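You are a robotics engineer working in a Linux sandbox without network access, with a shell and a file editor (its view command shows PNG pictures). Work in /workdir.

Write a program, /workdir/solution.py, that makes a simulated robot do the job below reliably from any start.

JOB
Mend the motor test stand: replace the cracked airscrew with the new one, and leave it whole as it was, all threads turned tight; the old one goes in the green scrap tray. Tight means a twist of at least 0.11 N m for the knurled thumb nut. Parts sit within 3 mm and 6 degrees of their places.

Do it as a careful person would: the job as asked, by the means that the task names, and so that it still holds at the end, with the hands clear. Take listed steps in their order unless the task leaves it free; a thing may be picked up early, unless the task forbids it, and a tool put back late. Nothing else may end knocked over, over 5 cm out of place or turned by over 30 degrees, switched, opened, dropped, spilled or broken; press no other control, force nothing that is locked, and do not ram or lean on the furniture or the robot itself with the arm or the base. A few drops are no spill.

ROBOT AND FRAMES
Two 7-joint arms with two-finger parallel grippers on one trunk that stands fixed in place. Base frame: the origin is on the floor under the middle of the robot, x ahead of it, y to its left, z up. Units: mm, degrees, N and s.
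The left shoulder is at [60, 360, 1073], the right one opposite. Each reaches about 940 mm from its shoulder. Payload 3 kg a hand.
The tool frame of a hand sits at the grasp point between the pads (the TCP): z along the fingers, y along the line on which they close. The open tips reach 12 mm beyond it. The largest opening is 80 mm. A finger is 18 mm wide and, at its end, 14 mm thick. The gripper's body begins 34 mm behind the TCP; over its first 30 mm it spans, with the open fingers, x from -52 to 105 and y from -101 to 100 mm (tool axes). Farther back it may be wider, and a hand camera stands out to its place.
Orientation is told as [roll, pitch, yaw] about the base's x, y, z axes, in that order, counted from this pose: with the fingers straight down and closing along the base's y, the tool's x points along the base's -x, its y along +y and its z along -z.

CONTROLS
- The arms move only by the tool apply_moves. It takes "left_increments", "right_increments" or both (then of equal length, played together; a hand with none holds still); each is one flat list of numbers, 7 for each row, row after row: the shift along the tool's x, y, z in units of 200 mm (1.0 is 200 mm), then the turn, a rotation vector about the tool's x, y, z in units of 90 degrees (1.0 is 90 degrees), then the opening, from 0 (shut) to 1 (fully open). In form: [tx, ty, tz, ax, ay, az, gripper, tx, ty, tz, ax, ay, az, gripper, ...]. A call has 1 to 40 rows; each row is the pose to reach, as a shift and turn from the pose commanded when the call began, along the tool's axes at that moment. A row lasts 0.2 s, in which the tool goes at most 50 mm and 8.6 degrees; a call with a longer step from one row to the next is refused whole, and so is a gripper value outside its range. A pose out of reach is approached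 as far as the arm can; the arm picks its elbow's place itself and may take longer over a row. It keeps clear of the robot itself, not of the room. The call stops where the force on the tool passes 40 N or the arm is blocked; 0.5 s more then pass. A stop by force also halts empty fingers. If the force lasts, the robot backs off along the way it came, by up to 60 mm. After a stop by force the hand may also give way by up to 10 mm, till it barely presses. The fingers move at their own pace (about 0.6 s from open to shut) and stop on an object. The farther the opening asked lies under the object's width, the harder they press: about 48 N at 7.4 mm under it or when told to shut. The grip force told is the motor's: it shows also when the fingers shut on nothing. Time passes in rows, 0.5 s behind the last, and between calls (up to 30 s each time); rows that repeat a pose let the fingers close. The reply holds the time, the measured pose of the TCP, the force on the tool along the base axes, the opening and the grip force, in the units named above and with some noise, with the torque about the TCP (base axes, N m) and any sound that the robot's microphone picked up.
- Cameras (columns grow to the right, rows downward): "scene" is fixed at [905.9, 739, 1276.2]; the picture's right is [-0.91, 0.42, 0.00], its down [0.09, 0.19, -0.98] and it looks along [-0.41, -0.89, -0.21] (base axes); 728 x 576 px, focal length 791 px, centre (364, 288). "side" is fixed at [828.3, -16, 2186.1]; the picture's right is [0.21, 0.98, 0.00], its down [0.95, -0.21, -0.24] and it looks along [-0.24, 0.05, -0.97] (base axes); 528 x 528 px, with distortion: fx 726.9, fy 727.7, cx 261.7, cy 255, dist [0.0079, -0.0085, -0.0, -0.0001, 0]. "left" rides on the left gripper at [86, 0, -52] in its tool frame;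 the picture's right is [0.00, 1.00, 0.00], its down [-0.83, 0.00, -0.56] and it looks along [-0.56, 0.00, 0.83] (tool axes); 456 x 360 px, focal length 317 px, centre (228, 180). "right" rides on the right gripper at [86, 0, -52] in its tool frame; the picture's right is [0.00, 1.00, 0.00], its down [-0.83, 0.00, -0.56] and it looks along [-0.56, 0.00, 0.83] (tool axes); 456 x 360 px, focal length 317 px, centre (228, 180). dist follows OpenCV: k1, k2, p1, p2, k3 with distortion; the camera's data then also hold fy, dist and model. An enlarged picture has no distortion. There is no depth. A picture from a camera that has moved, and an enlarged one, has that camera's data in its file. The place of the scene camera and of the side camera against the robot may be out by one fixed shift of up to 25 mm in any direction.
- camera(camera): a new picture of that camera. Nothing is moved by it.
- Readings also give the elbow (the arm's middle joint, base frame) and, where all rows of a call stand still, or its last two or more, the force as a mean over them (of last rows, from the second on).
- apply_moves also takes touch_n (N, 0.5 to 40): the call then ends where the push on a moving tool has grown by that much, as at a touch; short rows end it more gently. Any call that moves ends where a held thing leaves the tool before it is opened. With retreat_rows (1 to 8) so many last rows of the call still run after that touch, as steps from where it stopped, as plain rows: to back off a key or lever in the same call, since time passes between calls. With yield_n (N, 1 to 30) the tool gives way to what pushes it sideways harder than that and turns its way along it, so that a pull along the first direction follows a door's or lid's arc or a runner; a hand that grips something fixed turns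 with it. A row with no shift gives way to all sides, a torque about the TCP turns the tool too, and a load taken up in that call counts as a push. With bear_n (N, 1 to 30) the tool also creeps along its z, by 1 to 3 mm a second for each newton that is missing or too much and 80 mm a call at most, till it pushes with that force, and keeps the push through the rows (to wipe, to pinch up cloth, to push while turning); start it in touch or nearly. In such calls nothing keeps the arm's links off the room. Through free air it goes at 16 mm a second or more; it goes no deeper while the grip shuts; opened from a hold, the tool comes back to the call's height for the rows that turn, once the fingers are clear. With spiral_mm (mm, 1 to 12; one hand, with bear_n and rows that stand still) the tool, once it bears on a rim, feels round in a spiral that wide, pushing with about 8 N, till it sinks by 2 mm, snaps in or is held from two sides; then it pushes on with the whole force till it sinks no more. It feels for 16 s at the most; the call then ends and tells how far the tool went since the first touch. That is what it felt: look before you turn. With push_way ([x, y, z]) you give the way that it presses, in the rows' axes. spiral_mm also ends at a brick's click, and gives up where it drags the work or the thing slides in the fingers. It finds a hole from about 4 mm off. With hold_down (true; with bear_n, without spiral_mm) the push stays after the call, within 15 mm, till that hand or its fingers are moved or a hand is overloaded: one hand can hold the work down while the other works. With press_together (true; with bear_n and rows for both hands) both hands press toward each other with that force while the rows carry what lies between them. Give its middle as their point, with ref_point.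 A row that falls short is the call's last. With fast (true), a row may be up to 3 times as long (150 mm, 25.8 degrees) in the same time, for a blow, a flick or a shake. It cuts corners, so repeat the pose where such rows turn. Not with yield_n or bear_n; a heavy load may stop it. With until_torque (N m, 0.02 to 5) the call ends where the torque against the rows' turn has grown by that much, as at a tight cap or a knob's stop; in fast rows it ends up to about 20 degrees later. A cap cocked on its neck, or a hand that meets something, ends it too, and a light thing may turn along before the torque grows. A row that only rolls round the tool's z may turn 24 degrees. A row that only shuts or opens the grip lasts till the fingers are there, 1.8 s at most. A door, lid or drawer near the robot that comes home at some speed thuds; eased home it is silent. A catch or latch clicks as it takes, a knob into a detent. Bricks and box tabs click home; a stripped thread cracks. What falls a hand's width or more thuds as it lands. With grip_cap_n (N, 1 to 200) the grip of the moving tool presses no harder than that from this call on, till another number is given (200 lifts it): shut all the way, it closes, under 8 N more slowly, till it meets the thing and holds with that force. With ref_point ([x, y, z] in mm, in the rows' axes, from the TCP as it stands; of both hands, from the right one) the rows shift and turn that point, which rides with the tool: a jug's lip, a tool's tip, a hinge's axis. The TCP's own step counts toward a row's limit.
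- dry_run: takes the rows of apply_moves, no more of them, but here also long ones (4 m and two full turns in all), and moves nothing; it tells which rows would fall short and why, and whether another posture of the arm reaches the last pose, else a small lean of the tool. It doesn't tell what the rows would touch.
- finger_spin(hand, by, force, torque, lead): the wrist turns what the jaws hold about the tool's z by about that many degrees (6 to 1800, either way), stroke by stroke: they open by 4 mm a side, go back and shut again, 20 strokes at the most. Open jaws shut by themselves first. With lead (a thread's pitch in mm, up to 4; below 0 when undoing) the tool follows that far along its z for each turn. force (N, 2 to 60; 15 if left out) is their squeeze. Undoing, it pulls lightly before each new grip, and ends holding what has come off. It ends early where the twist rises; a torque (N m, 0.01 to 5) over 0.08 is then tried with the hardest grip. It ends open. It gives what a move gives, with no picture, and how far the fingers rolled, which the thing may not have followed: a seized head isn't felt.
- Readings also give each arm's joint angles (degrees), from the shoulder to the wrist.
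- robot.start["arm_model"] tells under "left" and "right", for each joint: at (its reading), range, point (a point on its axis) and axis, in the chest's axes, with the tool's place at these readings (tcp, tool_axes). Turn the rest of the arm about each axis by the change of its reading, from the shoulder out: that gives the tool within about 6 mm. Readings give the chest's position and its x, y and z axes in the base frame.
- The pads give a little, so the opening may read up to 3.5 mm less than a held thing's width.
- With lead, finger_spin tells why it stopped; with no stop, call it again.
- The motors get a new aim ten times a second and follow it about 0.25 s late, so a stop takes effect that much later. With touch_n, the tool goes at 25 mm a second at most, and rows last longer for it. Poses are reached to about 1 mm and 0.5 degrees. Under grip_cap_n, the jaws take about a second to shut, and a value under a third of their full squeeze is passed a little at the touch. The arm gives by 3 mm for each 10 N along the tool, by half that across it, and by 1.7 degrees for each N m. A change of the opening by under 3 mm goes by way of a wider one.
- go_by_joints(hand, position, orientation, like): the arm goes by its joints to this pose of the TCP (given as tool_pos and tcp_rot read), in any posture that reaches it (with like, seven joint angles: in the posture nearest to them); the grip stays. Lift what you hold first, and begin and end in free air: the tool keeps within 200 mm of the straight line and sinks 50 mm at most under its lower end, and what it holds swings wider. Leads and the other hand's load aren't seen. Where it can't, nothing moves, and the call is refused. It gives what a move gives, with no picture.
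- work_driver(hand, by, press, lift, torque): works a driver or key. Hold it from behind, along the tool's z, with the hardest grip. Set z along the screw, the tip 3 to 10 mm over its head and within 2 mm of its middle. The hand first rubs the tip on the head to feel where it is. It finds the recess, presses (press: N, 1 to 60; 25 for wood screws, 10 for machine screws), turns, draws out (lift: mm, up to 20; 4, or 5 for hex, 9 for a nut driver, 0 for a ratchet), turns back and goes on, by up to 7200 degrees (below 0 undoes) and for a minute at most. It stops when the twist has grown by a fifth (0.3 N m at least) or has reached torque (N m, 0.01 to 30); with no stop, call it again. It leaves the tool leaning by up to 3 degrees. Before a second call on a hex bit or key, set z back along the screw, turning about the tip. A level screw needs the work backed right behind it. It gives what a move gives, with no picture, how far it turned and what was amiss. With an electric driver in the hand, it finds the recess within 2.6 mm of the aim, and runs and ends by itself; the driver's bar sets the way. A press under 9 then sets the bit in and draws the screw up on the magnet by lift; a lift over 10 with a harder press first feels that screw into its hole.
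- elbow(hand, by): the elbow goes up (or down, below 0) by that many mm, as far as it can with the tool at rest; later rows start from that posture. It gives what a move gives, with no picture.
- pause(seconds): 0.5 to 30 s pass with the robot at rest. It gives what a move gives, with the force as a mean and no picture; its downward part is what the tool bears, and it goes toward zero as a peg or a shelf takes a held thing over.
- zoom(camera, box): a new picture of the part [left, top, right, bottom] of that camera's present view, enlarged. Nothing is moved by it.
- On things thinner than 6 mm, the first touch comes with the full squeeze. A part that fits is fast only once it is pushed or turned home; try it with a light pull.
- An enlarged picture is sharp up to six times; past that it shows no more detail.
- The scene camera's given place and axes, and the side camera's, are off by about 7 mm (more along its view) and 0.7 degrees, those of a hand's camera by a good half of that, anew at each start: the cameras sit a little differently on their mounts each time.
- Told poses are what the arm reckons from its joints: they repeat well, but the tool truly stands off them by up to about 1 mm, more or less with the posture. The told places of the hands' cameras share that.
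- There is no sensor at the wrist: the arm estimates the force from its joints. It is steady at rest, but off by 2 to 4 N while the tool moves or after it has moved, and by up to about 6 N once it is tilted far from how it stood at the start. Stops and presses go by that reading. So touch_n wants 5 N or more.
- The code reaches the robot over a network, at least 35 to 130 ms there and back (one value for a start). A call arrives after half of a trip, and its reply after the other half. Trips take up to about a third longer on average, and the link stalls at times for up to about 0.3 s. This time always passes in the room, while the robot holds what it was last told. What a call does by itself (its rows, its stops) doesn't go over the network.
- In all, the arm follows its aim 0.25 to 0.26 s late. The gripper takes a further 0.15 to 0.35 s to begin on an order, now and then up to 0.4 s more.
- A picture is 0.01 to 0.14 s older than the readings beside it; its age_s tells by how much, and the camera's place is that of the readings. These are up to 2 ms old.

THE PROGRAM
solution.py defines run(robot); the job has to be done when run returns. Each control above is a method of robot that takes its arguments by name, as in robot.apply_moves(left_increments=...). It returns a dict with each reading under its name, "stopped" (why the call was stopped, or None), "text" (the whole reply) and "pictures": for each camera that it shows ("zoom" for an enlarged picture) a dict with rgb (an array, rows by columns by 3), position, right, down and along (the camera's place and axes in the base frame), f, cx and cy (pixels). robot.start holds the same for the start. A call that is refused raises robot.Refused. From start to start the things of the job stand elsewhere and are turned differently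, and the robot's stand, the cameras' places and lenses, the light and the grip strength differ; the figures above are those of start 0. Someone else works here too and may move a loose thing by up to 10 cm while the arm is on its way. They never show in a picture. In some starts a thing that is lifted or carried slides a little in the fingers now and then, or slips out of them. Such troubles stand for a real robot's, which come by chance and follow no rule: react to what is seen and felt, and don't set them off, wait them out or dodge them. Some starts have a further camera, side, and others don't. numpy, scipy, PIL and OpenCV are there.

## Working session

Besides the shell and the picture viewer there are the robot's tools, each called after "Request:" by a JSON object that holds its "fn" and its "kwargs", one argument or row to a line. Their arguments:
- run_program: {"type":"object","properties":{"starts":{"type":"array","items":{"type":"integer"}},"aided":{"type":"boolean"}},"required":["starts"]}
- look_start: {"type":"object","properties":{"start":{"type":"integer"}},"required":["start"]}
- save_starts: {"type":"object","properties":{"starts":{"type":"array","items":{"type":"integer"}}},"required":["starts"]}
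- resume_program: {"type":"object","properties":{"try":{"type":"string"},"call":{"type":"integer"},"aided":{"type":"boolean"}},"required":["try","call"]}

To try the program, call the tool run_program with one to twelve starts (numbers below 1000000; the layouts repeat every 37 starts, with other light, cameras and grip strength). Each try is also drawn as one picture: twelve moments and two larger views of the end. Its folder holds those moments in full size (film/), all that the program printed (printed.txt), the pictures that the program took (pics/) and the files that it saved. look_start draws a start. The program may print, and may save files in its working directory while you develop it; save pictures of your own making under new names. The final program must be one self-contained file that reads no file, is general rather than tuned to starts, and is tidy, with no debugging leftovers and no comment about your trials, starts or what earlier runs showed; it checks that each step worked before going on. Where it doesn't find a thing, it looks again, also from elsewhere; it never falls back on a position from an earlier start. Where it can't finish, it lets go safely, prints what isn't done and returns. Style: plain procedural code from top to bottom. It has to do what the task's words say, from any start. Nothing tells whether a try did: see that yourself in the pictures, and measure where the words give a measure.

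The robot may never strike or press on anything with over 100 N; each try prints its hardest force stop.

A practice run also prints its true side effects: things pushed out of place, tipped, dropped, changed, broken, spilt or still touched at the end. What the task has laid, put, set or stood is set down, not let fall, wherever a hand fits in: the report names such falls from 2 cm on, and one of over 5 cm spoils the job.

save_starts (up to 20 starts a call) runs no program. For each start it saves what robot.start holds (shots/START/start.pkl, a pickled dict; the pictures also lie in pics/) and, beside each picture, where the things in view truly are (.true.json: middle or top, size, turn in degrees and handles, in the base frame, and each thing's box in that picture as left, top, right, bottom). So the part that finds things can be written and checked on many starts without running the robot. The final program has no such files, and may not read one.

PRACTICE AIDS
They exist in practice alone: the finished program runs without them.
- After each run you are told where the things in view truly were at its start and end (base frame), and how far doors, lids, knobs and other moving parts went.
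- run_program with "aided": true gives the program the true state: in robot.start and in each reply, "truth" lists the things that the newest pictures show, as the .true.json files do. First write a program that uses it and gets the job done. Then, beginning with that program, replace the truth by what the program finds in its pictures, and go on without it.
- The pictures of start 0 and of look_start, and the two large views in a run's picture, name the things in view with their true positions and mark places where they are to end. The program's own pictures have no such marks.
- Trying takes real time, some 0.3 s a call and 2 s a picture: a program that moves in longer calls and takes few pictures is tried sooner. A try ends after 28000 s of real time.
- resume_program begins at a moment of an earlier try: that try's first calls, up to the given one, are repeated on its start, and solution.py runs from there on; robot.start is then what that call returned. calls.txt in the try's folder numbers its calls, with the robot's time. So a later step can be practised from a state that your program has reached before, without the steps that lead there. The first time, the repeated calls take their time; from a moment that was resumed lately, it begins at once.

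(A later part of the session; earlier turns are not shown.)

Request:
{"fn": "run_program", "kwargs": {
  "starts": [0,1,7,8,15,18],
  "aided": true
}}

```text
start 0: the program ran to its end; ended at 388 s after 103 calls; force stops 0; side effects: test nut on the floor; picture: runs/012_start0/film.png
truly, at the start (base frame, mm): new airscrew middle [600.0, 20.0, 890.0], turned 0.0 degrees; spinner middle [610.0, 155.0, 998.0], turned -90.0 degrees; cracked airscrew middle [610.0, 155.0, 971.0], turned -65.0 degrees; green scrap tray top [697.0, -78.0, 872.0], turned -90.0 degrees; scrap tray middle [697.0, -78.0, 880.0], turned -90.0 degrees; speed controller board middle [790.0, 340.0, 882.0], turned -90.0 degrees; brass wool ball middle [770.0, 160.0, 888.0], turned -90.0 degrees
truly, at the end (base frame, mm): new airscrew middle [600.0, 20.0, 890.0], turned 0.0 degrees; spinner middle [669.0, 274.0, 886.0], turned -138.0 degrees; cracked airscrew middle [610.0, 155.0, 971.0], turned -65.0 degrees; green scrap tray top [697.0, -78.0, 872.0], turned -90.0 degrees; stick cell middle [535.0, 424.0, 906.0], turned -90.0 degrees; stick cell middle [535.0, 456.0, 906.0], turned 90.0 degrees; stick cell middle [535.0, 392.0, 906.0], turned 0.0 degrees; stick cell middle [535.0, 488.0, 906.0], turned 0.0 degrees; stick cell middle [535.0, 360.0, 906.0], turned -90.0 degrees; stick cell middle [535.0, 520.0, 906.0], turned -90.0 degrees; field pack plug middle [535.0, 556.0, 900.0], turned -90.0 degrees; nut driver middle [755.0, 470.0, 877.0], turned 180.0 degrees; speed controller board middle [790.0, 340.0, 882.0], turned -90.0 degrees
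truly, parts that move: temperature dial turns from 0 (shut) to 240 (open) degrees: 0 at the start, 0 to 0 on the way, 0 at the end; fan rotor turns from 0 (shut) to 360 (open) degrees: 0 at the start, 0 to 0 on the way, 0 at the end; soldering station switch turns from -12 (shut) to 12 (open) degrees: -12 at the start, -12 to -12 on the way, -12 at the end; fume fan switch turns from -12 (shut) to 12 (open) degrees: -12 at the start, -12 to -12 on the way, -12 at the end
The thumb nut slipped from the fingers.
Stopped: the thumb nut is not to be found. Not done: take the thumb nut off; lay the cracked airscrew in the scrap tray; fit the new airscrew; screw the thumb nut tight; push the spinner on.
t 387.5 real 427 views 32

start 1: the program ran to its end; ended at 543 s after 168 calls; force stops 0; side effects: none; picture: runs/012_start1/film.png
truly, at the start (base frame, mm): new airscrew middle [700.0, -80.0, 890.0], turned 0.0 degrees; spinner middle [710.0, 55.0, 998.0], turned -90.0 degrees; cracked airscrew middle [710.0, 55.0, 971.0], turned -65.0 degrees; green scrap tray top [783.0, -165.0, 872.0], turned 95.0 degrees; stick cell middle [635.0, 260.0, 906.0], turned -90.0 degrees; stick cell middle [635.0, 292.0, 906.0], turned 0.0 degrees; stick cell middle [635.0, 324.0, 906.0], turned -90.0 degrees; stick cell middle [635.0, 356.0, 906.0], turned 90.0 degrees
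truly, at the end (base frame, mm): new airscrew middle [700.0, -80.0, 890.0], turned 0.0 degrees; knurled thumb nut middle [700.0, 195.0, 875.0], turned -131.0 degrees; spinner middle [760.0, 176.0, 886.0], turned -135.0 degrees; cracked airscrew middle [651.0, -5.0, 874.0], turned 135.0 degrees; green scrap tray top [783.0, -165.0, 872.0], turned 95.0 degrees; stick cell middle [635.0, 420.0, 906.0], turned -90.0 degrees; stick cell middle [635.0, 388.0, 906.0], turned 0.0 degrees; field pack plug middle [635.0, 456.0, 900.0], turned -90.0 degrees; stick cell middle [635.0, 356.0, 906.0], turned 90.0 degrees; balance plug middle [635.0, 490.0, 897.0], turned -90.0 degrees; stick cell middle [635.0, 324.0, 906.0], turned -90.0 degrees; balance lead middle [636.0, 538.0, 894.0]; stick cell middle [635.0, 292.0, 906.0], turned 0.0 degrees; field pack lead middle [668.0, 486.0, 903.0]; stick cell middle [635.0, 260.0, 906.0], turned -90.0 degrees; field pack middle [765.0, 555.0, 882.0], turned 180.0 degrees
truly, parts that move: fan rotor turns from 0 (shut) to 360 (open) degrees: 0 at the start, 0 to 0 on the way, 0 at the end; fume fan switch turns from -12 (shut) to 12 (open) degrees: -12 at the start, -12 to -12 on the way, -12 at the end
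The cracked airscrew slipped from the fingers.
Stopped: the cracked airscrew is not to be found. Not done: lay the cracked airscrew in the scrap tray; fit the new airscrew; screw the thumb nut tight; push the spinner on.
t 543.3 real 580 views 39

start 7: the program ran to its end; ended at 392 s after 106 calls; force stops 0; side effects: none; picture: runs/012_start7/film.png
truly, at the start (base frame, mm): new airscrew middle [700.0, -30.0, 890.0], turned 0.0 degrees; spinner middle [710.0, 105.0, 998.0], turned -90.0 degrees; cracked airscrew middle [710.0, 105.0, 971.0], turned -65.0 degrees; green scrap tray top [710.0, -146.0, 872.0], turned -85.0 degrees; stick cell middle [635.0, 310.0, 906.0], turned -90.0 degrees; stick cell middle [635.0, 342.0, 906.0], turned 0.0 degrees; stick cell middle [635.0, 374.0, 906.0], turned -90.0 degrees; stick cell middle [635.0, 406.0, 906.0], turned 90.0 degrees; stick cell middle [635.0, 438.0, 906.0], turned 0.0 degrees; stick cell middle [635.0, 470.0, 906.0], turned -90.0 degrees; scrap tray middle [710.0, -146.0, 880.0], turned -85.0 degrees; field pack plug middle [635.0, 506.0, 900.0], turned -90.0 degrees; field pack lead middle [668.0, 536.0, 903.0]; speed controller board middle [890.0, 290.0, 882.0], turned -90.0 degrees; brass wool ball middle [870.0, 110.0, 888.0], turned -90.0 degrees
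truly, at the end (base frame, mm): new airscrew middle [700.0, -30.0, 890.0], turned 0.0 degrees; knurled thumb nut middle [690.0, 245.0, 875.0], turned -131.0 degrees; spinner middle [771.0, 225.0, 886.0], turned -135.0 degrees; cracked airscrew middle [600.0, 109.0, 873.0], turned -69.0 degrees; green scrap tray top [710.0, -146.0, 872.0], turned -85.0 degrees; stick cell middle [635.0, 438.0, 906.0], turned 0.0 degrees; stick cell middle [635.0, 406.0, 906.0], turned 90.0 degrees; stick cell middle [635.0, 470.0, 906.0], turned -90.0 degrees; stick cell middle [635.0, 374.0, 906.0], turned -90.0 degrees; stick cell middle [635.0, 342.0, 906.0], turned 0.0 degrees; stick cell middle [635.0, 310.0, 906.0], turned -90.0 degrees
truly, parts that move: temperature dial turns from 0 (shut) to 240 (open) degrees: 0 at the start, 0 to 0 on the way, 0 at the end; fume fan switch turns from -12 (shut) to 12 (open) degrees: -12 at the start, -12 to -12 on the way, -12 at the end; fan rotor turns from 0 (shut) to 360 (open) degrees: 0 at the start, 0 to 0 on the way, 0 at the end
The cracked airscrew slipped from the fingers.
Stopped: there is no way to move the cracked airscrew by a free place on the bench. Not done: lay the cracked airscrew in the scrap tray; fit the new airscrew; screw the thumb nut tight; push the spinner on.
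t 392.3 real 468 views 23

start 8: the program ran to its end; ended at 312 s after 67 calls; force stops 0; side effects: none; picture: runs/012_start8/film.png
truly, at the start (base frame, mm): new airscrew middle [750.0, 20.0, 890.0], turned 0.0 degrees; spinner middle [760.0, 155.0, 998.0], turned -90.0 degrees; cracked airscrew middle [760.0, 155.0, 971.0], turned -65.0 degrees; green scrap tray top [846.0, -54.0, 872.0], turned -89.0 degrees; stick cell middle [685.0, 360.0, 906.0], turned -90.0 degrees; stick cell middle [685.0, 392.0, 906.0], turned 0.0 degrees; stick cell middle [685.0, 424.0, 906.0], turned -90.0 degrees; stick cell middle [685.0, 456.0, 906.0], turned 90.0 degrees
truly, at the end (base frame, mm): new airscrew middle [750.0, 20.0, 890.0], turned 0.0 degrees; knurled thumb nut middle [750.0, 294.0, 875.0], turned -131.0 degrees; spinner middle [820.0, 275.0, 886.0], turned -135.0 degrees; cracked airscrew middle [760.0, 155.0, 971.0], turned -65.0 degrees; green scrap tray top [846.0, -54.0, 872.0], turned -89.0 degrees; stick cell middle [685.0, 424.0, 906.0], turned -90.0 degrees; stick cell middle [685.0, 456.0, 906.0], turned 90.0 degrees; stick cell middle [685.0, 392.0, 906.0], turned 0.0 degrees; stick cell middle [685.0, 488.0, 906.0], turned 0.0 degrees; stick cell middle [685.0, 360.0, 906.0], turned -90.0 degrees; stick cell middle [685.0, 520.0, 906.0], turned -90.0 degrees; field pack plug middle [685.0, 556.0, 900.0], turned -90.0 degrees; balance plug middle [685.0, 590.0, 897.0], turned -90.0 degrees; field pack lead middle [718.0, 586.0, 903.0]; balance lead middle [686.0, 638.0, 894.0]
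Stopped: there is no way to move the cracked airscrew by a free place on the bench. Not done: lay the cracked airscrew in the scrap tray; fit the new airscrew; screw the thumb nut tight; push the spinner on.
t 311.7 real 365 views 16

start 15: the program ran to its end; ended at 719 s after 200 calls; force stops 0; side effects: none; picture: runs/012_start15/film.png
truly, at the start (base frame, mm): new airscrew middle [750.0, -80.0, 890.0], turned 0.0 degrees; spinner middle [760.0, 55.0, 998.0], turned -90.0 degrees; cracked airscrew middle [760.0, 55.0, 971.0], turned -65.0 degrees; green scrap tray top [740.0, -187.0, 872.0], turned -88.0 degrees; stick cell middle [685.0, 260.0, 906.0], turned -90.0 degrees; stick cell middle [685.0, 292.0, 906.0], turned 0.0 degrees; stick cell middle [685.0, 324.0, 906.0], turned -90.0 degrees; stick cell middle [685.0, 356.0, 906.0], turned 90.0 degrees; stick cell middle [685.0, 388.0, 906.0], turned 0.0 degrees
truly, at the end (base frame, mm): new airscrew middle [760.0, 55.0, 971.0], turned 115.0 degrees; spinner middle [760.0, 55.0, 998.0], turned -90.0 degrees; cracked airscrew middle [741.0, -186.0, 877.0], turned 1.0 degrees; green scrap tray top [740.0, -187.0, 872.0], turned -88.0 degrees; stick cell middle [685.0, 420.0, 906.0], turned -90.0 degrees; stick cell middle [685.0, 388.0, 906.0], turned 0.0 degrees; field pack plug middle [685.0, 456.0, 900.0], turned -90.0 degrees; stick cell middle [685.0, 356.0, 906.0], turned 90.0 degrees; balance plug middle [685.0, 490.0, 897.0], turned -90.0 degrees; stick cell middle [685.0, 324.0, 906.0], turned -90.0 degrees; balance lead middle [686.0, 538.0, 894.0]; stick cell middle [685.0, 292.0, 906.0], turned 0.0 degrees; field pack lead middle [718.0, 486.0, 903.0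]; stick cell middle [685.0, 260.0, 906.0], turned -90.0 degrees; scrap tray middle [740.0, -187.0, 880.0], turned -88.0 degrees
The stand is mended.
t 718.8 real 835 views 36

start 18: the program ran to its end; ended at 566 s after 200 calls; force stops 0; side effects: none; picture: runs/012_start18/film.png
truly, at the start (base frame, mm): new airscrew middle [750.0, -30.0, 890.0], turned 0.0 degrees; spinner middle [760.0, 105.0, 998.0], turned -90.0 degrees; cracked airscrew middle [760.0, 105.0, 971.0], turned -65.0 degrees; green scrap tray top [749.0, -122.0, 872.0], turned -104.0 degrees; scrap tray middle [749.0, -122.0, 880.0], turned -104.0 degrees
truly, at the end (base frame, mm): new airscrew middle [750.0, -30.0, 890.0], turned 0.0 degrees; spinner middle [821.0, 225.0, 886.0], turned -136.0 degrees; cracked airscrew middle [681.0, 196.0, 873.0], turned -105.0 degrees; green scrap tray top [749.0, -122.0, 872.0], turned -104.0 degrees; stick cell middle [685.0, 374.0, 906.0], turned -90.0 degrees; stick cell middle [685.0, 342.0, 906.0], turned 0.0 degrees; stick cell middle [684.0, 310.0, 906.0], turned -90.0 degrees
truly, parts that move: fan rotor turns from 0 (shut) to 360 (open) degrees: 0 at the start, 0 to 0 on the way, 0 at the end; fume fan switch turns from -12 (shut) to 12 (open) degrees: -12 at the start, -12 to -12 on the way, -12 at the end
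Stopped: the left arm does not get to [ 745. -144. 1051.]. Not done: lay the cracked airscrew in the scrap tray; fit the new airscrew; screw the thumb nut tight; push the spinner on.
t 566.4 real 657 views 32
```

```bash
cd /workdir && awk '/take_off_nut/{p=1} p' runs/012_start0/log.txt | grep -v "fit_part\|colour_share" | cut -c1-260 | head -50
```

```text
>> take_off_nut
     l 65.0 [669.8, 275.0, 1018.5] [0.1, 0.0, -109.8] F [0.0, -1.2, -0.4] o 42.7 g 0.1   
     l 66.9 [610.4, 154.2, 1041.9] [0.2, 0.2, -65.2] F [-0.5, -1.2, -0.8] o 42.7 g 0.1   
   view 16 left
  < confirm view16 thumb nut -> True @[610.  155.4 976.7] R(0.0,1.00)
     l 68.6 [610.5, 154.4, 1041.8] [0.1, 0.2, -65.2] F [-0.9, -1.3, -0.7] o 36.7 g 0.0   
     l 69.8 [609.4, 155.0, 1020.3] [-0.2, -0.1, -64.7] F [0.4, -2.3, 0.6] o 36.7 g 0.1   
     l 71.9 [610.0, 155.0, 990.1] [0.1, -0.1, -65.1] F [0.9, -1.3, 2.0] o 36.7 g 0.0 {'touch_n': 10}  
     l 73.3 [610.1, 155.0, 990.3] [0.1, -0.1, -65.1] F [0.9, -1.2, 1.7] o 36.7 g 0.0 {'grip_cap_n': 200}  
     l 110.7 [610.1, 154.8, 991.0] [0.4, 0.0, -65.5] F [0.2, 0.2, 1.4] o 30.7 g 0.1 {'hand': 'left', 'by': -360, 'force': 30, 'torque': 0.4, 'lead': -1.0} ['fingers rolled: -360.0', 'strokes: 4'] 
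     l 112.2 [609.9, 154.6, 991.2] [0.0, 0.0, -65.5] F [0.0, -0.3, 1.9] o 32.6 g 0.3   
     l 178.5 [610.2, 154.8, 994.2] [0.0, 0.3, 75.6] F [-0.6, -1.4, 0.2] o 29.8 g 0.1 {'hand': 'left', 'by': -1080, 'force': 15, 'torque': 0.4, 'lead': -1.0} ['fingers rolled: -860.0', 'strokes: 6'] 
     l 180.2 [610.2, 154.8, 994.2] [0.0, 0.3, 75.6] F [-0.3, -1.5, 0.4] o 32.9 g 0.2   
     l 254.7 [610.1, 155.1, 997.6] [0.2, -0.1, 76.9] F [1.2, -0.8, 1.7] o 30.7 g 0.0 {'hand': 'left', 'by': -1080, 'force': 15, 'torque': 0.4, 'lead': -1.0} ['fingers rolled: -900.0', 'strokes: 6'] 
     l 256.2 [610.1, 155.1, 997.6] [0.2, -0.1, 76.9] F [1.1, -1.0, 1.7] o 32.9 g 0.0   
     l 274.1 [609.9, 154.9, 1003.0] [0.1, -0.1, 77.3] F [0.1, -0.5, 0.0] o 18.7 g 12.3 {'hand': 'left', 'by': -1080, 'force': 15, 'torque': 0.4, 'lead': -1.0} ['fingers rolled: -180.0', 'strokes: 2', 'stopped: it has come off its thread and is still held'] 
     l 278.5 [609.7, 154.9, 1029.2] [0.1, 0.0, 77.3] F [0.8, -0.8, 0.1] o 0.0 g 23.1 {'grip_cap_n': 40} ['heard: thud'] 
>> take_off_nut
     l 281.4 [510.7, 154.5, 1088.1] [-0.1, -0.1, -0.1] F [-1.3, -0.4, 2.3] o 0.0 g 23.0   
   view 17 left
  < spot view17 thumb nut -> False @[609.7 154.9 867.7] R(0.0,1.00)
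     l 285.3 [643.0, 248.3, 1087.7] [-0.3, 0.1, -110.1] F [0.3, -2.9, 1.0] o 0.0 g 22.7   
   view 18 left
  < spot view18 thumb nut -> False @[609.7 154.9 867.7] R(0.0,1.00)
     l 290.2 [590.2, 99.2, 1087.3] [-0.1, 0.1, 34.4] F [-0.4, -1.5, 0.5] o 0.0 g 22.8   
     l 292.0 [576.1, 61.8, 1087.8] [0.0, -0.1, 69.8] F [0.9, -0.4, 1.3] o 0.0 g 23.3   
   view 19 left
  < spot view19 thumb nut -> False @[609.7 154.9 867.7] R(0.0,1.00)
     l 296.9 [646.4, 94.9, 1087.4] [-0.1, -0.1, -80.2] F [-0.2, -1.0, -1.2] o 0.0 g 23.2   
     l 300.8 [702.3, 121.3, 1088.2] [-0.1, 0.3, 159.9] F [-0.8, -3.5, 1.2] o 0.0 g 22.7   
   view 20 left
  < spot view20 thumb nut -> False @[609.7 154.9 867.7] R(0.0,1.00)
     l 305.7 [561.0, 19.5, 1088.2] [0.3, 0.2, -51.8] F [-0.8, -0.8, -0.7] o 0.0 g 23.1   
     l 307.9 [510.7, -15.1, 1088.2] [-0.1, 0.2, -0.1] F [-1.0, -1.7, 0.3] o 0.0 g 23.5   
   view 21 left
  < spot view21 thumb nut -> False @[609.7 154.9 867.7] R(0.0,1.00)
     l 311.8 [643.0, 78.1, 1087.3] [-0.2, -0.2, -109.8] F [-0.1, -0.3, 0.2] o 0.0 g 22.7   
   view 22 left
  < spot view22 thumb nut -> False @[609.7 154.9 867.7] R(0.0,1.00)
     l 316.7 [587.2, -77.0, 1087.5] [0.0, -0.1, 40.1] F [0.5, -1.8, 1.0] o 0.0 g 23.6   
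     l 318.2 [575.6, -107.9, 1087.4] [0.0, -0.2, 70.1] F [-0.4, -1.5, 0.9] o 0.0 g 22.8   
   view 23 left
  < spot view23 thumb nut -> False @[609.7 154.9 867.7] R(0.0,1.00)
     l 323.1 [642.4, -74.2, 1087.3] [0.0, -0.4, -76.1] F [-0.6, -2.3, -1.0] o 0.0 g 22.9   
     l 327.3 [697.0, -46.0, 1088.5] [-0.1, 0.2, 160.0] F [1.3, -1.9, 0.1] o 0.0 g 23.1   
   view 24 left
  < spot view24 thumb nut -> False @[609.7 154.9 867.7] R(0.0,1.00)
     l 332.2 [558.7, 228.4, 1088.8] [0.0, 0.1, -51.8] F [0.7, -1.4, 0.0] o 0.0 g 23.5   
     l 334.3 [511.0, 325.8, 1087.5] [-0.2, 0.1, -0.2] F [1.0, -1.7, 0.1] o 0.0 g 23.2   
   view 25 left
```

```bash
cd /workdir && awk '/scrap_old/{p=1} p' runs/012_start1/log.txt | cut -c1-250 | head -120
```

```text
>> scrap_old_airscrew
>> fetch cracked airscrew ([ 777.6 -163.8  871.3],R(4.4,1.00))
>> pick cracked airscrew {'cost': 3.01, 'hand': 'right', 'pitch': 0.0, 'pick_yaw': 114.92, 'put_yaw': 184.4}
     l 299.5 [699.2, 194.6, 1018.4] [0.3, -0.3, -95.3] F [-0.8, -1.9, -2.7] o 34.6 g 0.0   
     l 302.8 [429.7, 428.7, 1088.7] [0.1, -0.2, 0.0] F [1.4, -1.7, -2.7] o 34.6 g 0.1   
     r 307.1 [709.9, 54.3, 1030.0] [-0.2, 0.0, 115.0] F [0.7, 1.9, 0.8] o 44.2 g 0.0   
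   view 17 right
  < fit_part view17 cracked airscrew [709.3  54.  965.3] R(114.9,1.00) 6 10 -> ([709.8  54.7 964.4],R(114.5,1.00),0.55)
  < confirm view17 cracked airscrew -> True @[710.1  54.1 965.3] R(114.5,1.00)
     r 309.0 [709.9, 54.2, 1030.1] [-0.2, 0.0, 114.9] F [0.9, 1.5, 1.1] o 35.8 g 0.1   
     r 310.2 [709.6, 53.4, 1008.7] [0.1, 0.0, 114.4] F [1.2, 2.4, 0.7] o 35.8 g 0.1   
     r 312.1 [710.5, 53.9, 979.1] [0.1, 0.0, 114.4] F [0.3, 1.9, 1.0] o 35.8 g 0.0 {'touch_n': 10}  
     r 313.9 [710.5, 53.9, 979.1] [0.1, 0.0, 114.4] F [0.4, 1.7, 1.3] o 17.9 g 41.8 {'grip_cap_n': 40}  
     r 315.9 [710.0, 54.5, 1005.9] [0.1, 0.0, 114.9] F [-0.4, 2.4, -0.2] o 17.9 g 42.5 {'grip_cap_n': 40}  [([709.0, 55.0, 998.0], -59.0, 0)]
  < pick -> True @[710.1  54.1 965.3] R(114.5,1.00)
  < fetch -> {'cost': 3.01, 'hand': 'right', 'pitch': 0.0, 'pick_yaw': 114.92, 'put_yaw': 184.4} @[710.1  54.1 965.3] R(114.5,1.00)
     r 316.8 [710.1, 54.2, 1017.7] [0.1, 0.0, 114.4] F [-0.4, 1.3, -0.2] o 17.9 g 41.6   [([710.0, 55.0, 1010.0], -59.0, 0)]
     r 319.6 [809.4, -190.8, 1051.1] [0.1, 0.4, -175.8] F [0.7, 1.5, 0.5] o 17.9 g 42.8   [([808.0, -191.0, 1044.0], 11.0, 0)]
   view 18 right
  < spot view18 scrap tray -> False @[ 777.6 -163.8  867.3] R(4.4,1.00)
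>> set_down right [629.3 134.  867.3] 90.00
     r 326.0 [628.0, 134.0, 1019.4] [0.3, -0.2, 90.3] F [1.5, -0.6, -0.1] o 17.9 g 42.0   [([628.0, 135.0, 1012.0], -83.0, 0)]
     r 327.8 [629.0, 133.5, 917.3] [0.0, -0.1, 89.8] F [0.2, 2.4, -1.2] o 17.9 g 41.7   [([629.0, 135.0, 910.0], -84.0, 0)]
   view 19 right
  < held_airscrew right -> ([-0.   1.  -0.7],5.82)
     r 328.9 [629.2, 134.5, 910.7] [-0.2, 0.3, 84.3] F [-0.8, 2.2, 0.1] o 17.9 g 41.6   [([630.0, 136.0, 903.0], -89.0, 0)]
     r 330.6 [629.4, 134.0, 890.8] [0.0, -0.1, 84.3] F [-2.3, 1.6, 0.7] o 17.9 g 41.8 {'touch_n': 6}  [([630.0, 135.0, 883.0], -89.0, 0)]
     r 332.8 [629.5, 134.2, 881.2] [0.0, -0.1, 84.3] F [-0.8, 3.0, 2.1] o 17.9 g 42.0 {'touch_n': 5} ["stopped in row 8 (right hand): the force on the tool changed by as much as was asked; the commanded pose now lies on the row's lin"] [([630.0, 136.
     r 334.6 [629.5, 134.2, 881.1] [0.0, -0.1, 84.3] F [-0.1, 3.1, 1.3] o 33.9 g 0.0   
     r 336.1 [629.3, 133.6, 932.7] [0.0, -0.2, 84.3] F [1.1, 1.1, 0.0] o 33.9 g 0.0   
  < set_down -> True
  < scrap_old_airscrew -> False
>> scrap_old_airscrew
     r 337.9 [629.6, 134.2, 1018.4] [0.1, -0.1, 83.8] F [0.0, 2.3, -0.3] o 33.9 g 0.1   
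     r 341.0 [679.3, -163.8, 1088.6] [-0.3, 0.3, 0.0] F [0.8, 0.6, 1.3] o 33.9 g 0.0   
     r 342.0 [679.2, -163.3, 1087.2] [-0.2, -0.2, 0.1] F [0.5, 0.4, 1.5] o 33.9 g 0.1   
   view 20 right
  < fit_part view20 scrap tray [ 777.  -166.   867.3] R(4.2,1.00) 10 0 -> ([ 780.5 -164.8  867.3],R(4.3,1.00),0.50)
  < spot view20 scrap tray -> True @[ 780.5 -164.8  867.3] R(4.3,1.00)
>> fetch cracked airscrew ([ 780.5 -164.8  871.3],R(4.3,1.00))
  < stopover cracked airscrew ([ 780.5 -164.8  871.3],R(4.3,1.00)) -> ([629.3 134.  867.3],R(105.0,1.00)) @[629.5 134.2 867.3] R(84.2,1.00)
>> pick cracked airscrew {'cost': 1.38, 'hand': 'left', 'pitch': 14.0, 'pick_yaw': 84.18, 'put_yaw': -75.0}
     r 348.8 [428.8, -430.1, 1086.8] [0.3, -0.1, 0.1] F [-0.6, 3.9, 0.5] o 33.9 g 0.0   
     l 351.9 [629.1, 134.2, 1017.8] [0.3, 14.1, 84.4] F [1.3, -1.7, -0.8] o 34.6 g 0.1   
     l 353.5 [630.1, 134.7, 933.0] [-0.2, 13.9, 84.2] F [0.7, -0.7, -1.7] o 34.6 g 0.1   
   view 21 left
  < fit_part view21 cracked airscrew [629.5 134.2 867.3] R(84.2,1.00) 6 10 -> ([629.7 133.8 868.4],R(90.6,1.00),0.50)
  < confirm view21 cracked airscrew -> True @[629.8 134.4 867.3] R(90.6,1.00)
     l 355.5 [630.0, 134.8, 933.0] [-0.3, 13.9, 83.8] F [1.5, -0.9, -1.3] o 41.6 g 0.0   
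     l 356.6 [630.0, 134.0, 912.1] [0.3, 14.1, 90.8] F [1.4, -0.2, -0.3] o 35.5 g 0.1   
     l 358.6 [630.3, 134.8, 882.4] [-0.2, 13.9, 90.6] F [1.8, 1.2, -2.0] o 35.5 g 0.1 {'touch_n': 10}  
     l 360.4 [630.3, 134.7, 882.4] [-0.2, 13.9, 90.6] F [1.6, 1.5, -2.0] o 17.9 g 42.2 {'grip_cap_n': 40}  
     l 362.3 [629.9, 134.4, 907.9] [-0.2, 13.9, 90.6] F [-0.6, -2.0, -1.0] o 17.9 g 42.0 {'grip_cap_n': 40}  [([630.0, 135.0, 899.0], -89.0, 0)]
  < pick -> True @[629.8 134.4 867.3] R(90.6,1.00)
>> set_down left [629.3 134.  867.3] -75.00
     l 366.8 [630.2, 135.1, 1018.8] [0.3, 14.1, 90.8] F [1.2, -0.5, -0.6] o 17.9 g 41.5   [([631.0, 136.0, 1010.0], -89.0, 0)]
     l 371.6 [629.9, 133.8, 1017.6] [0.0, 13.9, -53.1] F [1.3, -0.7, -2.2] o 17.9 g 42.1   [([630.0, 135.0, 1009.0], 127.0, 0)]
     l 372.9 [628.9, 134.2, 1018.5] [0.4, 13.9, -74.9] F [1.9, 0.4, -1.3] o 17.9 g 42.1   [([629.0, 135.0, 1010.0], 105.0, 1)]
     l 374.7 [628.1, 134.0, 918.3] [-0.3, 13.9, -75.5] F [0.5, -0.2, -2.1] o 17.9 g 41.6   [([629.0, 135.0, 910.0], 105.0, 0)]
   view 22 left
  < held_airscrew left -> ([-0.3  0.8  0.6],0.00)
     l 375.7 [630.1, 133.8, 911.8] [0.1, 14.5, -74.9] F [0.2, 0.7, -1.8] o 17.9 g 41.7   [([631.0, 135.0, 903.0], 105.0, 1)]
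     l 377.5 [628.9, 133.8, 892.6] [0.2, 14.0, -74.8] F [-0.3, 1.2, 0.4] o 17.9 g 41.6 {'touch_n': 6}  [([630.0, 135.0, 884.0], 105.0, 0)]
     l 379.7 [629.4, 133.7, 882.2] [-0.4, 13.9, -74.9] F [-0.4, -1.0, -0.9] o 17.9 g 41.7 {'touch_n': 5} ["stopped in row 8 (left hand): the force on the tool changed by as much as was asked; the commanded pose now lies on the row's line"] [([630.0, 
     l 381.5 [629.4, 133.8, 882.2] [-0.4, 13.9, -74.9] F [-0.6, -1.3, -1.2] o 33.9 g 0.0   
     l 383.1 [628.9, 133.8, 932.7] [0.1, 14.0, -75.3] F [1.6, -1.0, -1.5] o 33.9 g 0.0   
  < set_down -> True
>> pick cracked airscrew {'cost': 4.02, 'hand': 'right', 'pitch': 14.0, 'pick_yaw': 105.0, 'put_yaw': 184.32}
     l 384.8 [628.6, 134.2, 1018.4] [0.2, 13.9, -74.9] F [2.6, -0.4, -1.9] o 33.9 g 0.0   
     l 387.8 [430.8, 429.9, 1087.5] [0.0, 0.2, 0.0] F [1.9, -0.9, -4.1] o 33.9 g 0.1   
     r 392.3 [628.4, 132.5, 1019.4] [-0.1, 13.9, 104.9] F [1.0, 2.1, 1.2] o 33.9 g 0.0   
     r 393.8 [628.8, 132.5, 931.3] [-0.1, 13.9, 104.8] F [1.4, 2.1, 1.2] o 33.9 g 0.0   
   view 23 right
  < fit_part view23 cracked airscrew [629.4 133.7 867.3] R(-75.0,1.00) 6 10 -> ([629.4 133.5 867.4],R(-75.5,1.00),0.50)
  < confirm view23 cracked airscrew -> True @[629.4 133.6 867.3] R(-75.5,1.00)
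     r 395.8 [628.8, 132.6, 931.5] [-0.1, 13.8, 104.8] F [1.5, 2.2, 1.1] o 35.8 g 0.1   
     r 396.8 [629.8, 133.8, 912.6] [0.3, 14.4, 104.9] F [0.0, 2.2, 1.0] o 35.8 g 0.0   
     r 398.9 [629.3, 133.8, 882.2] [-0.1, 13.9, 104.3] F [1.8, 2.4, -0.4] o 35.8 g 0.0 {'touch_n': 10}  
     r 400.7 [629.3, 133.8, 882.1] [-0.1, 13.9, 104.3] F [2.0, 2.4, -0.2] o 17.9 g 41.7 {'grip_cap_n': 40}  
     r 402.6 [629.2, 133.8, 907.9] [-0.1, 13.9, 104.3] F [0.4, 1.9, 0.1] o 17.9 g 41.9 {'grip_cap_n': 40}  [([629.0, 134.0, 900.0], 105.0, 0)]
  < pick -> True @[629.4 133.6 867.3] R(-75.5,1.00)
  < fetch -> {'cost': 4.02, 'hand': 'right', 'pitch': 14.0, 'pick_yaw': 105.0, 'put_yaw': 184.32} @[629.4 133.6 867.3] R(-75.5,1.00)
     r 404.6 [628.1, 132.8, 1017.9] [0.0, 13.9, 104.9] F [0.2, 1.8, 1.5] o 17.9 g 42.4   [([628.0, 133.0, 1010.0], 106.0, 0)]
     r 408.6 [744.5, -110.0, 1044.8] [0.4, 14.1, 165.2] F [1.3, 1.2, 1.4] o 0.0 g 33.4   
>> scrap_old_airscrew
>> fetch cracked airscrew ([ 780.5 -164.8  871.3],R(4.3,1.00))
     r 413.4 [657.9, -110.7, 1080.9] [-0.1, 1.8, 21.5] F [1.3, 1.5, -0.1] o 0.0 g 33.0   
     r 414.8 [645.5, -109.7, 1087.6] [0.3, 0.0, 0.1] F [0.9, 1.6, 0.7] o 0.0 g 31.9   
   view 24 right
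  < fit_part view24 cracked airscrew [709.3  54.  970.3] R(114.9,1.00) 6 25 -> ([719.   56.7 959.3],R(110.4,1.00),0.25)
  < fit_part view24 cracked airscrew [703.4 -78.6 876.3] R(0.0,1.00) 6 25 -> ([696.9 -79.8 886.2],R(-0.5,1.00),0.70)
  < fit_part view24 cracked airscrew [920.9  36.9 876.3] R(12.0,1.00) 6 25 -> ([931.   38.4 877. ],R(12.4,1.00),0.25)
  < fit_part view24 cracked airscrew [ 757.4 -122.1  876.3] R(9.0,1.00) 6 25 -> ([ 784.  -125.2  854. ],R(13.3,1.00),0.25)
  < fit_part view24 cracked airscrew [ 776.9 -122.1  876.3] R(9.0,1.00) 6 25 -> ([ 790.4 -124.4  857.1],R(13.3,1.00),0.25)
  < fit_part view24 cracked airscrew [764.9 -96.6 876.3] R(168.0,1.00) 6 25 -> ([768.3 -94.6 865.3],R(165.7,1.00),0.23)
  < fit_part view24 cracked airscrew [941.9  26.4 876.3] R(3.0,1.00) 6 25 -> ([984.6  44.4 842.4],R(3.7,1.00),0.20)
  < fit_part view24 cracked airscrew [797.9 -95.1 876.3] R(168.0,1.00) 6 25 -> ([819.4 -94.4 847.4],R(163.9,1.00),0.22)
  < fit_part view24 cracked airscrew [ 739.4 -123.6  876.3] R(6.0,1.00) 6 25 -> ([ 771.9 -129.5  836.2],R(10.0,1.00),0.22)
  < spot view24 cracked airscrew -> False @[ 744.5 -110.   867.3] R(-75.5,1.00)
     r 420.0 [778.4, -202.9, 1088.1] [0.3, 0.3, 110.0] F [0.8, 1.5, 0.3] o 0.0 g 32.4   
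   view 25 right
  < fit_part view25 cracked airscrew [709.3  54.  970.3] R(114.9,1.00) 6 25 -> ([709.3  54.  970.3],R(114.9,1.00),0.00)
  < fit_part view25 cracked airscrew [ 756.5 -138.1  876.3] R(6.0,1.00) 6 25 -> ([ 751.8 -110.3  832.5],R(9.9,1.00),0.33)
  < fit_part view25 cracked airscrew [ 795.5 -135.1  876.3] R(6.0,1.00) 6 25 -> ([ 792.8 -145.   890.8],R(7.3,1.00),0.36)
  < fit_part view25 cracked airscrew [ 777.5 -136.6  876.3] R(6.0,1.00) 6 25 -> ([ 774.  -125.3  857.9],R(8.5,1.00),0.33)
  < fit_part view25 cracked airscrew [695.  -73.6 876.3] R(177.0,1.00) 6 25 -> ([700.2 -81.5 883.3],R(179.3,1.00),0.64)
  < fit_part view25 cracked airscrew [ 717.5 -100.6  876.3] R(0.0,1.00) 6 25 -> ([ 716.1 -107.2  893. ],R(-3.9,1.00),0.32)
  < fit_part view25 cracked airscrew [ 813.5 -133.6  876.3] R(6.0,1.00) 6 25 -> ([ 807.1 -116.1  847.4],R(8.8,1.00),0.32)
  < fit_part view25 cracked airscrew [ 797.  -208.6  876.3] R(9.0,1.00) 6 25 -> ([ 788.2 -208.8  869.2],R(7.9,1.00),0.30)
  < fit_part view25 cracked airscrew [560.   -7.6 876.3] R(90.0,1.00) 6 25 -> ([540.5  11.2 853.7],R(87.4,1.00),0.27)
  < spot view25 cracked airscrew -> False @[ 744.5 -110.   867.3] R(-75.5,1.00)
     r 426.1 [724.3, -54.0, 1086.9] [0.0, 0.1, -34.1] F [0.3, 1.4, 0.0] o 0.0 g 32.8   
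     r 427.8 [710.1, -17.1, 1088.1] [0.3, 0.0, -69.8] F [1.3, 1.5, 0.5] o 0.0 g 32.9   
   view 26 right
  < fit_part view26 cracked airscrew [709.3  54.  970.3] R(114.9,1.00) 6 25 -> ([722.7  58.3 941.3],R(124.0,1.00),0.08)
  < fit_part view26 cracked airscrew [699.7 -81.6 876.3] R(0.0,1.00) 6 25 -> ([699.3 -76.6 885.4],R(-0.5,1.00),0.75)
  < fit_part view26 cracked airscrew [ 785.2 -104.1  876.3] R(6.0,1.00) 6 25 -> ([767.6 -89.2 896.7],R(4.7,1.00),0.29)
  < fit_part view26 cracked airscrew [ 759.7 -128.1  876.3] R(6.0,1.00) 6 25 -> ([ 760.5 -138.7  859. ],R(6.4,1.00),0.33)
  < fit_part view26 cracked airscrew [ 765.7 -108.6  876.3] R(15.0,1.00) 6 25 -> ([ 776.6 -111.3  866.4],R(13.4,1.00),0.31)
  < fit_part view26 cracked airscrew [ 777.7 -122.1  876.3] R(12.0,1.00) 6 25 -> ([ 768.1 -113.6  891.2],R(7.8,1.00),0.33)
```

```bash
cd /workdir && grep -n -A12 "come off" aided.py | head -60; for s in 0 1 2 3 4 5 6 7 8 9 10 11; do echo "== $s"; grep -h -i -B1 -A1 "left the tool\|thud" runs/010_start$s/printed.txt | cut -c1-260; done; ls runs/012_start0 runs/012_start0/film | head -70; sed -n 48,62p runs/012_start0/calls.txt | cut -c1-300
```

```text
132:        if r['stopped'] and 'come off' in r['stopped']: break
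133-    S.grip[L]=0; S.held[L]=NUT
134-    def f(k):
135-        if k: pick(L,NUT,-100)
136-        else: move(L,S.cmd[L][0]+[0,0,20],step=4,grip_cap_n=40)
137-        put(L,st+[0,140,T],-100)
138-    retry(f)
139-    relay=st+[-115,-75,T]
140-    shaft=np.array([X,Y,1035.])
141-    h=Rr if reach(Rr,shaft)<700 else L
142-    print('HAND',h,reach(Rr,shaft),reach(L,shaft))
143-    if h==L:
144-        def f(k): pick(L,OLD,CEN[L],up=28); put(L,relay,-105)
== 0
== 1
== 2
mv l 275.9 [709.6, 124.9, 1035.3] [0.0, -0.1, -10.9] F [1.5, 0.2, -0.3] o 18.5 g 39.7   HELD knurled off [-0.4  0.2  5.3] dyaw -36 tilt 0
mv l 279.4 [709.5, 195.2, 1035.6] [0.0, -0.1, -100.0] F [0.0, 0.2, -1.2] o 0.0 g 34.6 ['heard: thud', 'stopped in row 12 (left hand): the held thing left the tool; the commanded ']  HELD knurled off [-16.6   3.5 160.6] dyaw -15 tilt 0
LOSING knurled thumb nut at [ 709.5  195.2 1035.6]
== 3
== 4
== 5
== 6
== 7
== 8
== 9
spin l 272.7 [709.6, 153.3, 1001.5] [-0.1, 0.0, 86.4] F [1.4, 0.6, -1.3] o 18.7 g 11.9 ['fingers rolled: -180.0', 'strokes: 2', 'stopped: it has come off its thread and is still held'] 
mv l 274.8 [709.7, 153.1, 1021.4] [-0.2, 0.0, 86.4] F [1.0, 1.0, -1.7] o 0.0 g 30.4 ['stopped in row 5 (left hand): the held thing left the tool; the commanded p']  HELD knurled off [-1.9 -0.1 31.4] dyaw -36 tilt 0
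LOSING knurled thumb nut at [ 709.7  153.1 1021.4]
== 10
== 11
runs/012_start0:
calls.txt
film
film.png
log.txt
pics
printed.txt
solution.py
view001.pkl
view002.pkl
view003.pkl
view004.pkl
view005.pkl
view006.pkl
view007.pkl
view008.pkl
view009.pkl
view010.pkl
view011.pkl
view012.pkl
view013.pkl
view014.pkl
view015.pkl
view016.pkl
view017.pkl
view018.pkl
view019.pkl
view020.pkl
view021.pkl
view022.pkl
view023.pkl
view024.pkl
view025.pkl
view026.pkl
view027.pkl
view028.pkl
view029.pkl
view030.pkl
view031.pkl
view032.pkl

runs/012_start0/film:
00_0s.png
01_11s.png
02_24s.png
03_39s.png
04_50s.png
05_62s.png
06_111s.png
07_255s.png
08_290s.png
09_323s.png
10_365s.png
11_388s.png
48 71.9 s apply_moves
49 73.3 s apply_moves
50 110.7 s finger_spin
51 112.2 s apply_moves
52 178.5 s finger_spin
53 180.2 s apply_moves
54 254.7 s finger_spin
55 256.2 s apply_moves
56 274.1 s finger_spin
57 276.9 s apply_moves
58 278.5 s pause
59 281.4 s apply_moves
60 281.5 s camera
61 285.3 s apply_moves
62 285.4 s camera
```

View /workdir/runs/012_start0/film.png

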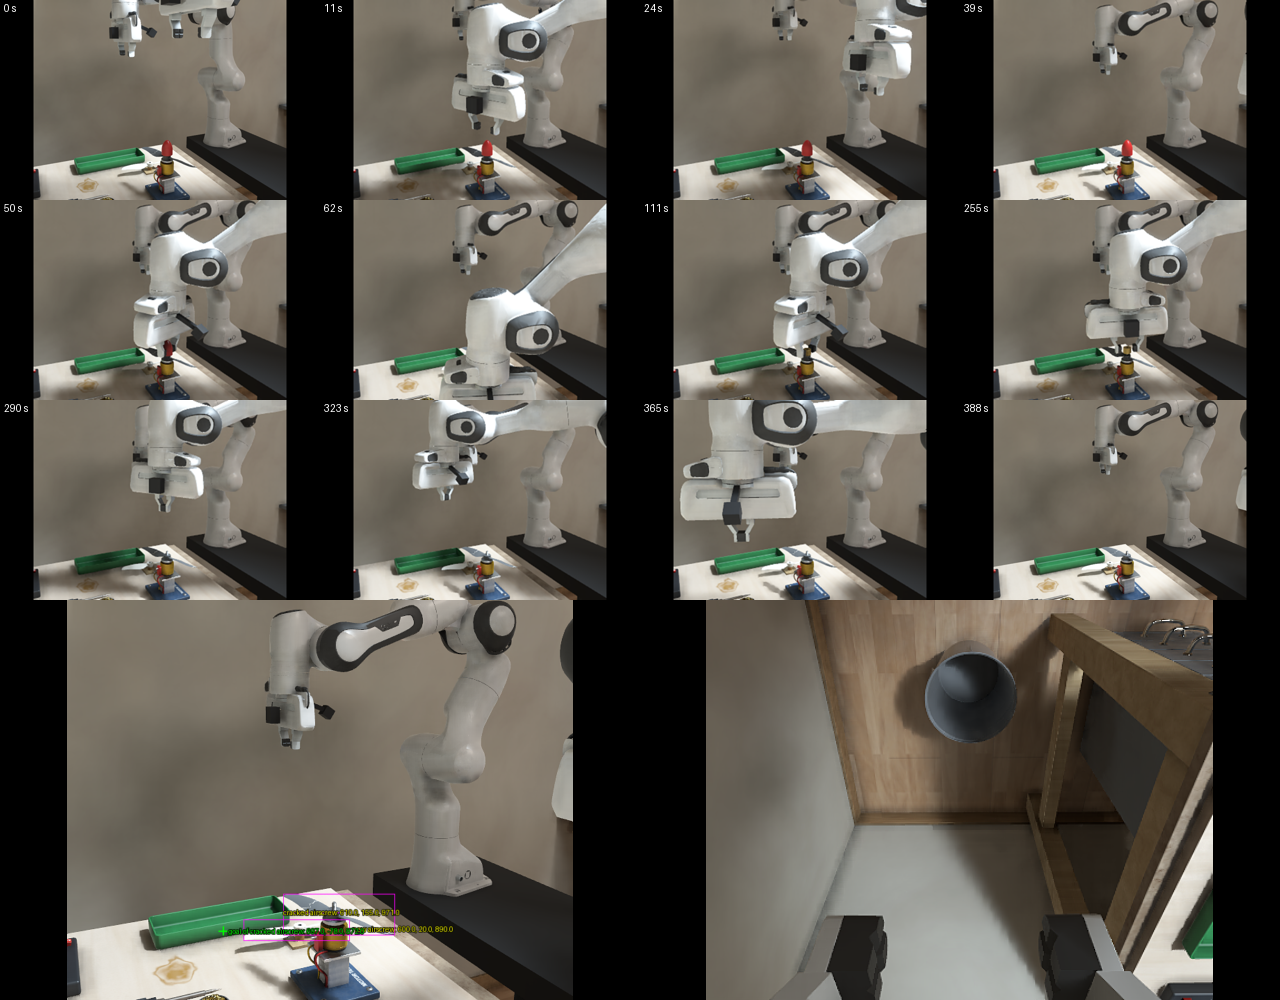

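```bash
cd /workdir && grep -h "HELD" runs/010_start0/printed.txt | sed 's/.*HELD/HELD/' | uniq -c | head -50; grep -n -A3 "come off" runs/010_start0/printed.txt | cut -c1-200; for s in 1 7 8 15 18; do echo == $s; grep -A3 "come off" runs/012_start$s/log.txt | cut -c1-250; done
```

```text
      1 HELD spinner off [-0.  0. -4.] dyaw 29 tilt 0
      1 HELD spinner off [ 0.2  0.2 -4.3] dyaw 29 tilt 0
      1 HELD spinner off [ 0.   0.1 -4.7] dyaw 29 tilt 0
      1 HELD spinner off [-0.6 -0.2 -3.9] dyaw 29 tilt 0
      1 HELD spinner off [-0.7 -0.2 -5. ] dyaw 29 tilt 0
      1 HELD spinner off [-0.7 -0.2 -4. ] dyaw 29 tilt 0
      1 HELD knurled off [0.6 0.2 6.3] dyaw -37 tilt 0
      1 HELD knurled off [ 0.7 -0.1  6.1] dyaw -37 tilt 0
      1 HELD knurled off [-0.1 -0.6  6. ] dyaw -36 tilt 0
      1 HELD knurled off [-0.2 -0.1  5.9] dyaw -36 tilt 0
      1 HELD knurled off [-0.   0.6  6.3] dyaw -37 tilt 0
      1 HELD knurled off [ 0.6 -0.2  6.1] dyaw -37 tilt 0
      1 HELD knurled off [ 0.3 -0.6  6.1] dyaw -37 tilt 0
      1 HELD cracked off [ 1.2  0.1 10. ] dyaw -180 tilt 0
      1 HELD cracked off [ 1.8  0.7 10. ] dyaw -180 tilt 0
      1 HELD cracked off [1.8 0.  9.9] dyaw 180 tilt 0
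      1 HELD cracked off [ 1.2 -0.4 10.1] dyaw 180 tilt 0
      1 HELD cracked off [ 1.5  0.3 10.5] dyaw 180 tilt 0
      1 HELD cracked off [ 1.5 -0.1  9.8] dyaw 180 tilt 0
      1 HELD cracked off [ 1.5 -0.1 10.8] dyaw -180 tilt 0
      1 HELD new air off [-0.9  0.2  7. ] dyaw -0 tilt 0
      1 HELD new air off [-1.2 -0.4  6.7] dyaw -0 tilt 0
      1 HELD new air off [-0.8 -0.3  6.9] dyaw -5 tilt 0
      1 HELD new air off [-1.5  0.3  6.9] dyaw -5 tilt 0
      1 HELD new air off [-1.   0.4  7.8] dyaw -5 tilt 0
      1 HELD new air off [-1.2 -0.7  7.1] dyaw -6 tilt 0
      1 HELD new air off [-1.  -0.5  8.1] dyaw -6 tilt 0
      1 HELD knurled off [-0.1  0.4  5.6] dyaw -36 tilt 0
      1 HELD knurled off [-0.4 -0.1  5. ] dyaw -36 tilt 0
      1 HELD knurled off [-0.3 -0.1  8.3] dyaw -37 tilt 0
      1 HELD knurled off [-0.5 -0.3  7.6] dyaw -36 tilt 0
      1 HELD knurled off [-0.4  0.2  8.4] dyaw -36 tilt 0
      1 HELD knurled off [-0.5  0.1  8.6] dyaw -36 tilt 1
      1 HELD spinner off [-0.2 -0.3 -6.3] dyaw 28 tilt 0
      1 HELD spinner off [ 0.   0.7 -6. ] dyaw 35 tilt 0
      1 HELD spinner off [ 0.5 -0.1 -5.3] dyaw 35 tilt 0
      1 HELD spinner off [ 0.  -0.1 -5.9] dyaw 35 tilt 0
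      3 HELD spinner off [-0.1 -0.1 -6. ] dyaw 35 tilt 0
      1 HELD spinner off [ 0.1 -0.3 -5.4] dyaw 35 tilt 0
39:spin l 269.5 [610.4, 155.6, 1001.4] [-0.1, 0.0, 77.7] F [0.8, -2.0, 0.1] o 18.7 g 14.3 ['fingers rolled: -180.0', 'strokes: 2', 'stopped: it has come off its thread and is still held'] 
40-mv l 271.1 [610.3, 155.5, 1021.3] [0.0, 0.0, 77.7] F [-0.9, -0.5, -1.0] o 18.7 g 37.1   HELD knurled off [0.6 0.2 6.3] dyaw -37 tilt 0
41-mv l 271.9 [610.1, 155.7, 1035.1] [0.0, 0.0, 77.7] F [0.3, -1.1, -0.5] o 18.7 g 37.1   HELD knurled off [ 0.7 -0.1  6.1] dyaw -37 tilt 0
42-mv l 274.8 [610.0, 225.6, 1035.0] [-0.1, -0.1, -10.8] F [0.7, -2.2, -0.4] o 18.7 g 36.8   HELD knurled off [-0.1 -0.6  6. ] dyaw -36 tilt 0
== 1
     l 279.3 [709.3, 54.2, 1000.6] [0.1, -0.1, 77.8] F [1.4, -2.0, -1.5] o 18.9 g 12.0 {'hand': 'left', 'by': -1080, 'force': 15, 'torque': 0.4, 'lead': -1.0} ['fingers rolled: -360.0', 'strokes: 3', 'stopped: it has come off its thread and is still 
     l 281.3 [708.9, 54.4, 1026.3] [0.1, -0.1, 77.8] F [0.5, -1.2, -0.4] o 18.6 g 37.2 {'grip_cap_n': 40}  [([709.0, 55.0, 1022.0], 42.0, 0)]
>> set_down left [699.3 194.  867.3] -95.00
     l 286.5 [700.9, 170.5, 1019.3] [-0.1, -0.1, -65.7] F [1.9, 0.5, -2.1] o 18.6 g 37.9   [([701.0, 171.0, 1015.0], -102.0, 0)]
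== 7
     l 281.7 [709.4, 106.3, 1001.9] [0.0, 0.5, 87.1] F [0.3, 0.9, 0.5] o 18.8 g 15.4 {'hand': 'left', 'by': -1080, 'force': 15, 'torque': 0.4, 'lead': -1.0} ['fingers rolled: -180.0', 'strokes: 2', 'stopped: it has come off its thread and is still he
     l 283.7 [709.7, 106.3, 1028.8] [0.2, -0.2, 87.1] F [1.0, 1.7, -0.7] o 18.5 g 31.3 {'grip_cap_n': 40}  [([710.0, 106.0, 1022.0], 51.0, 1)]
>> set_down left [690.  245.1 867.2] -95.00
     l 289.0 [694.0, 216.9, 1019.7] [-0.2, -0.4, -58.2] F [-0.2, 0.6, -0.2] o 18.5 g 31.1   [([694.0, 217.0, 1013.0], -95.0, 1)]
== 8
     l 281.7 [759.9, 154.5, 1000.2] [0.0, -0.1, 88.6] F [0.2, -0.7, -2.8] o 18.6 g 14.5 {'hand': 'left', 'by': -1080, 'force': 15, 'torque': 0.4, 'lead': -1.0} ['fingers rolled: -180.0', 'strokes: 2', 'stopped: it has come off its thread and is still
     l 283.7 [759.6, 154.7, 1026.5] [0.0, -0.1, 88.6] F [-1.3, -0.7, -3.2] o 18.6 g 44.3 {'grip_cap_n': 40}  [([760.0, 155.0, 1022.0], 53.0, 0)]
>> set_down left [749.7 294.1 867.6] -95.00
     l 288.9 [752.3, 265.9, 1020.0] [0.0, 0.0, -58.0] F [-0.2, 0.0, -0.3] o 18.6 g 44.6   [([753.0, 266.0, 1015.0], -94.0, 0)]
== 15
     l 282.8 [759.7, 53.0, 1001.5] [0.0, 0.0, 78.9] F [-0.2, -1.2, -0.2] o 18.9 g 12.9 {'hand': 'left', 'by': -1080, 'force': 15, 'torque': 0.4, 'lead': -1.0} ['fingers rolled: -180.0', 'strokes: 2', 'stopped: it has come off its thread and is still 
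     l 284.8 [759.7, 52.9, 1027.1] [0.0, 0.0, 78.9] F [-0.3, -0.2, -0.1] o 18.6 g 40.6 {'grip_cap_n': 40}  [([760.0, 54.0, 1021.0], 43.0, 0)]
>> set_down left [749.8 194.5 867.2] -95.00
     l 289.9 [751.4, 171.5, 1020.1] [-0.1, 0.0, -65.6] F [0.2, -0.4, 0.4] o 18.6 g 39.9   [([751.0, 171.0, 1014.0], -102.0, 0)]
== 18
     l 277.8 [759.8, 104.9, 1000.3] [-0.3, 0.3, 85.5] F [0.7, -1.4, -1.1] o 18.8 g 15.7 {'hand': 'left', 'by': -1080, 'force': 15, 'torque': 0.4, 'lead': -1.0} ['fingers rolled: -180.0', 'strokes: 2', 'stopped: it has come off its thread and is still
     l 279.8 [760.1, 105.7, 1026.1] [0.2, 0.0, 85.5] F [1.4, -1.9, 1.8] o 18.6 g 39.1 {'grip_cap_n': 40}  [([760.0, 105.0, 1021.0], 49.0, 0)]
>> set_down left [750.  244.3 867.2] -95.00
     l 285.1 [752.1, 215.7, 1020.3] [0.1, -0.1, -58.8] F [1.9, 0.9, -0.3] o 18.6 g 38.6   [([752.0, 217.0, 1015.0], -95.0, 0)]
```

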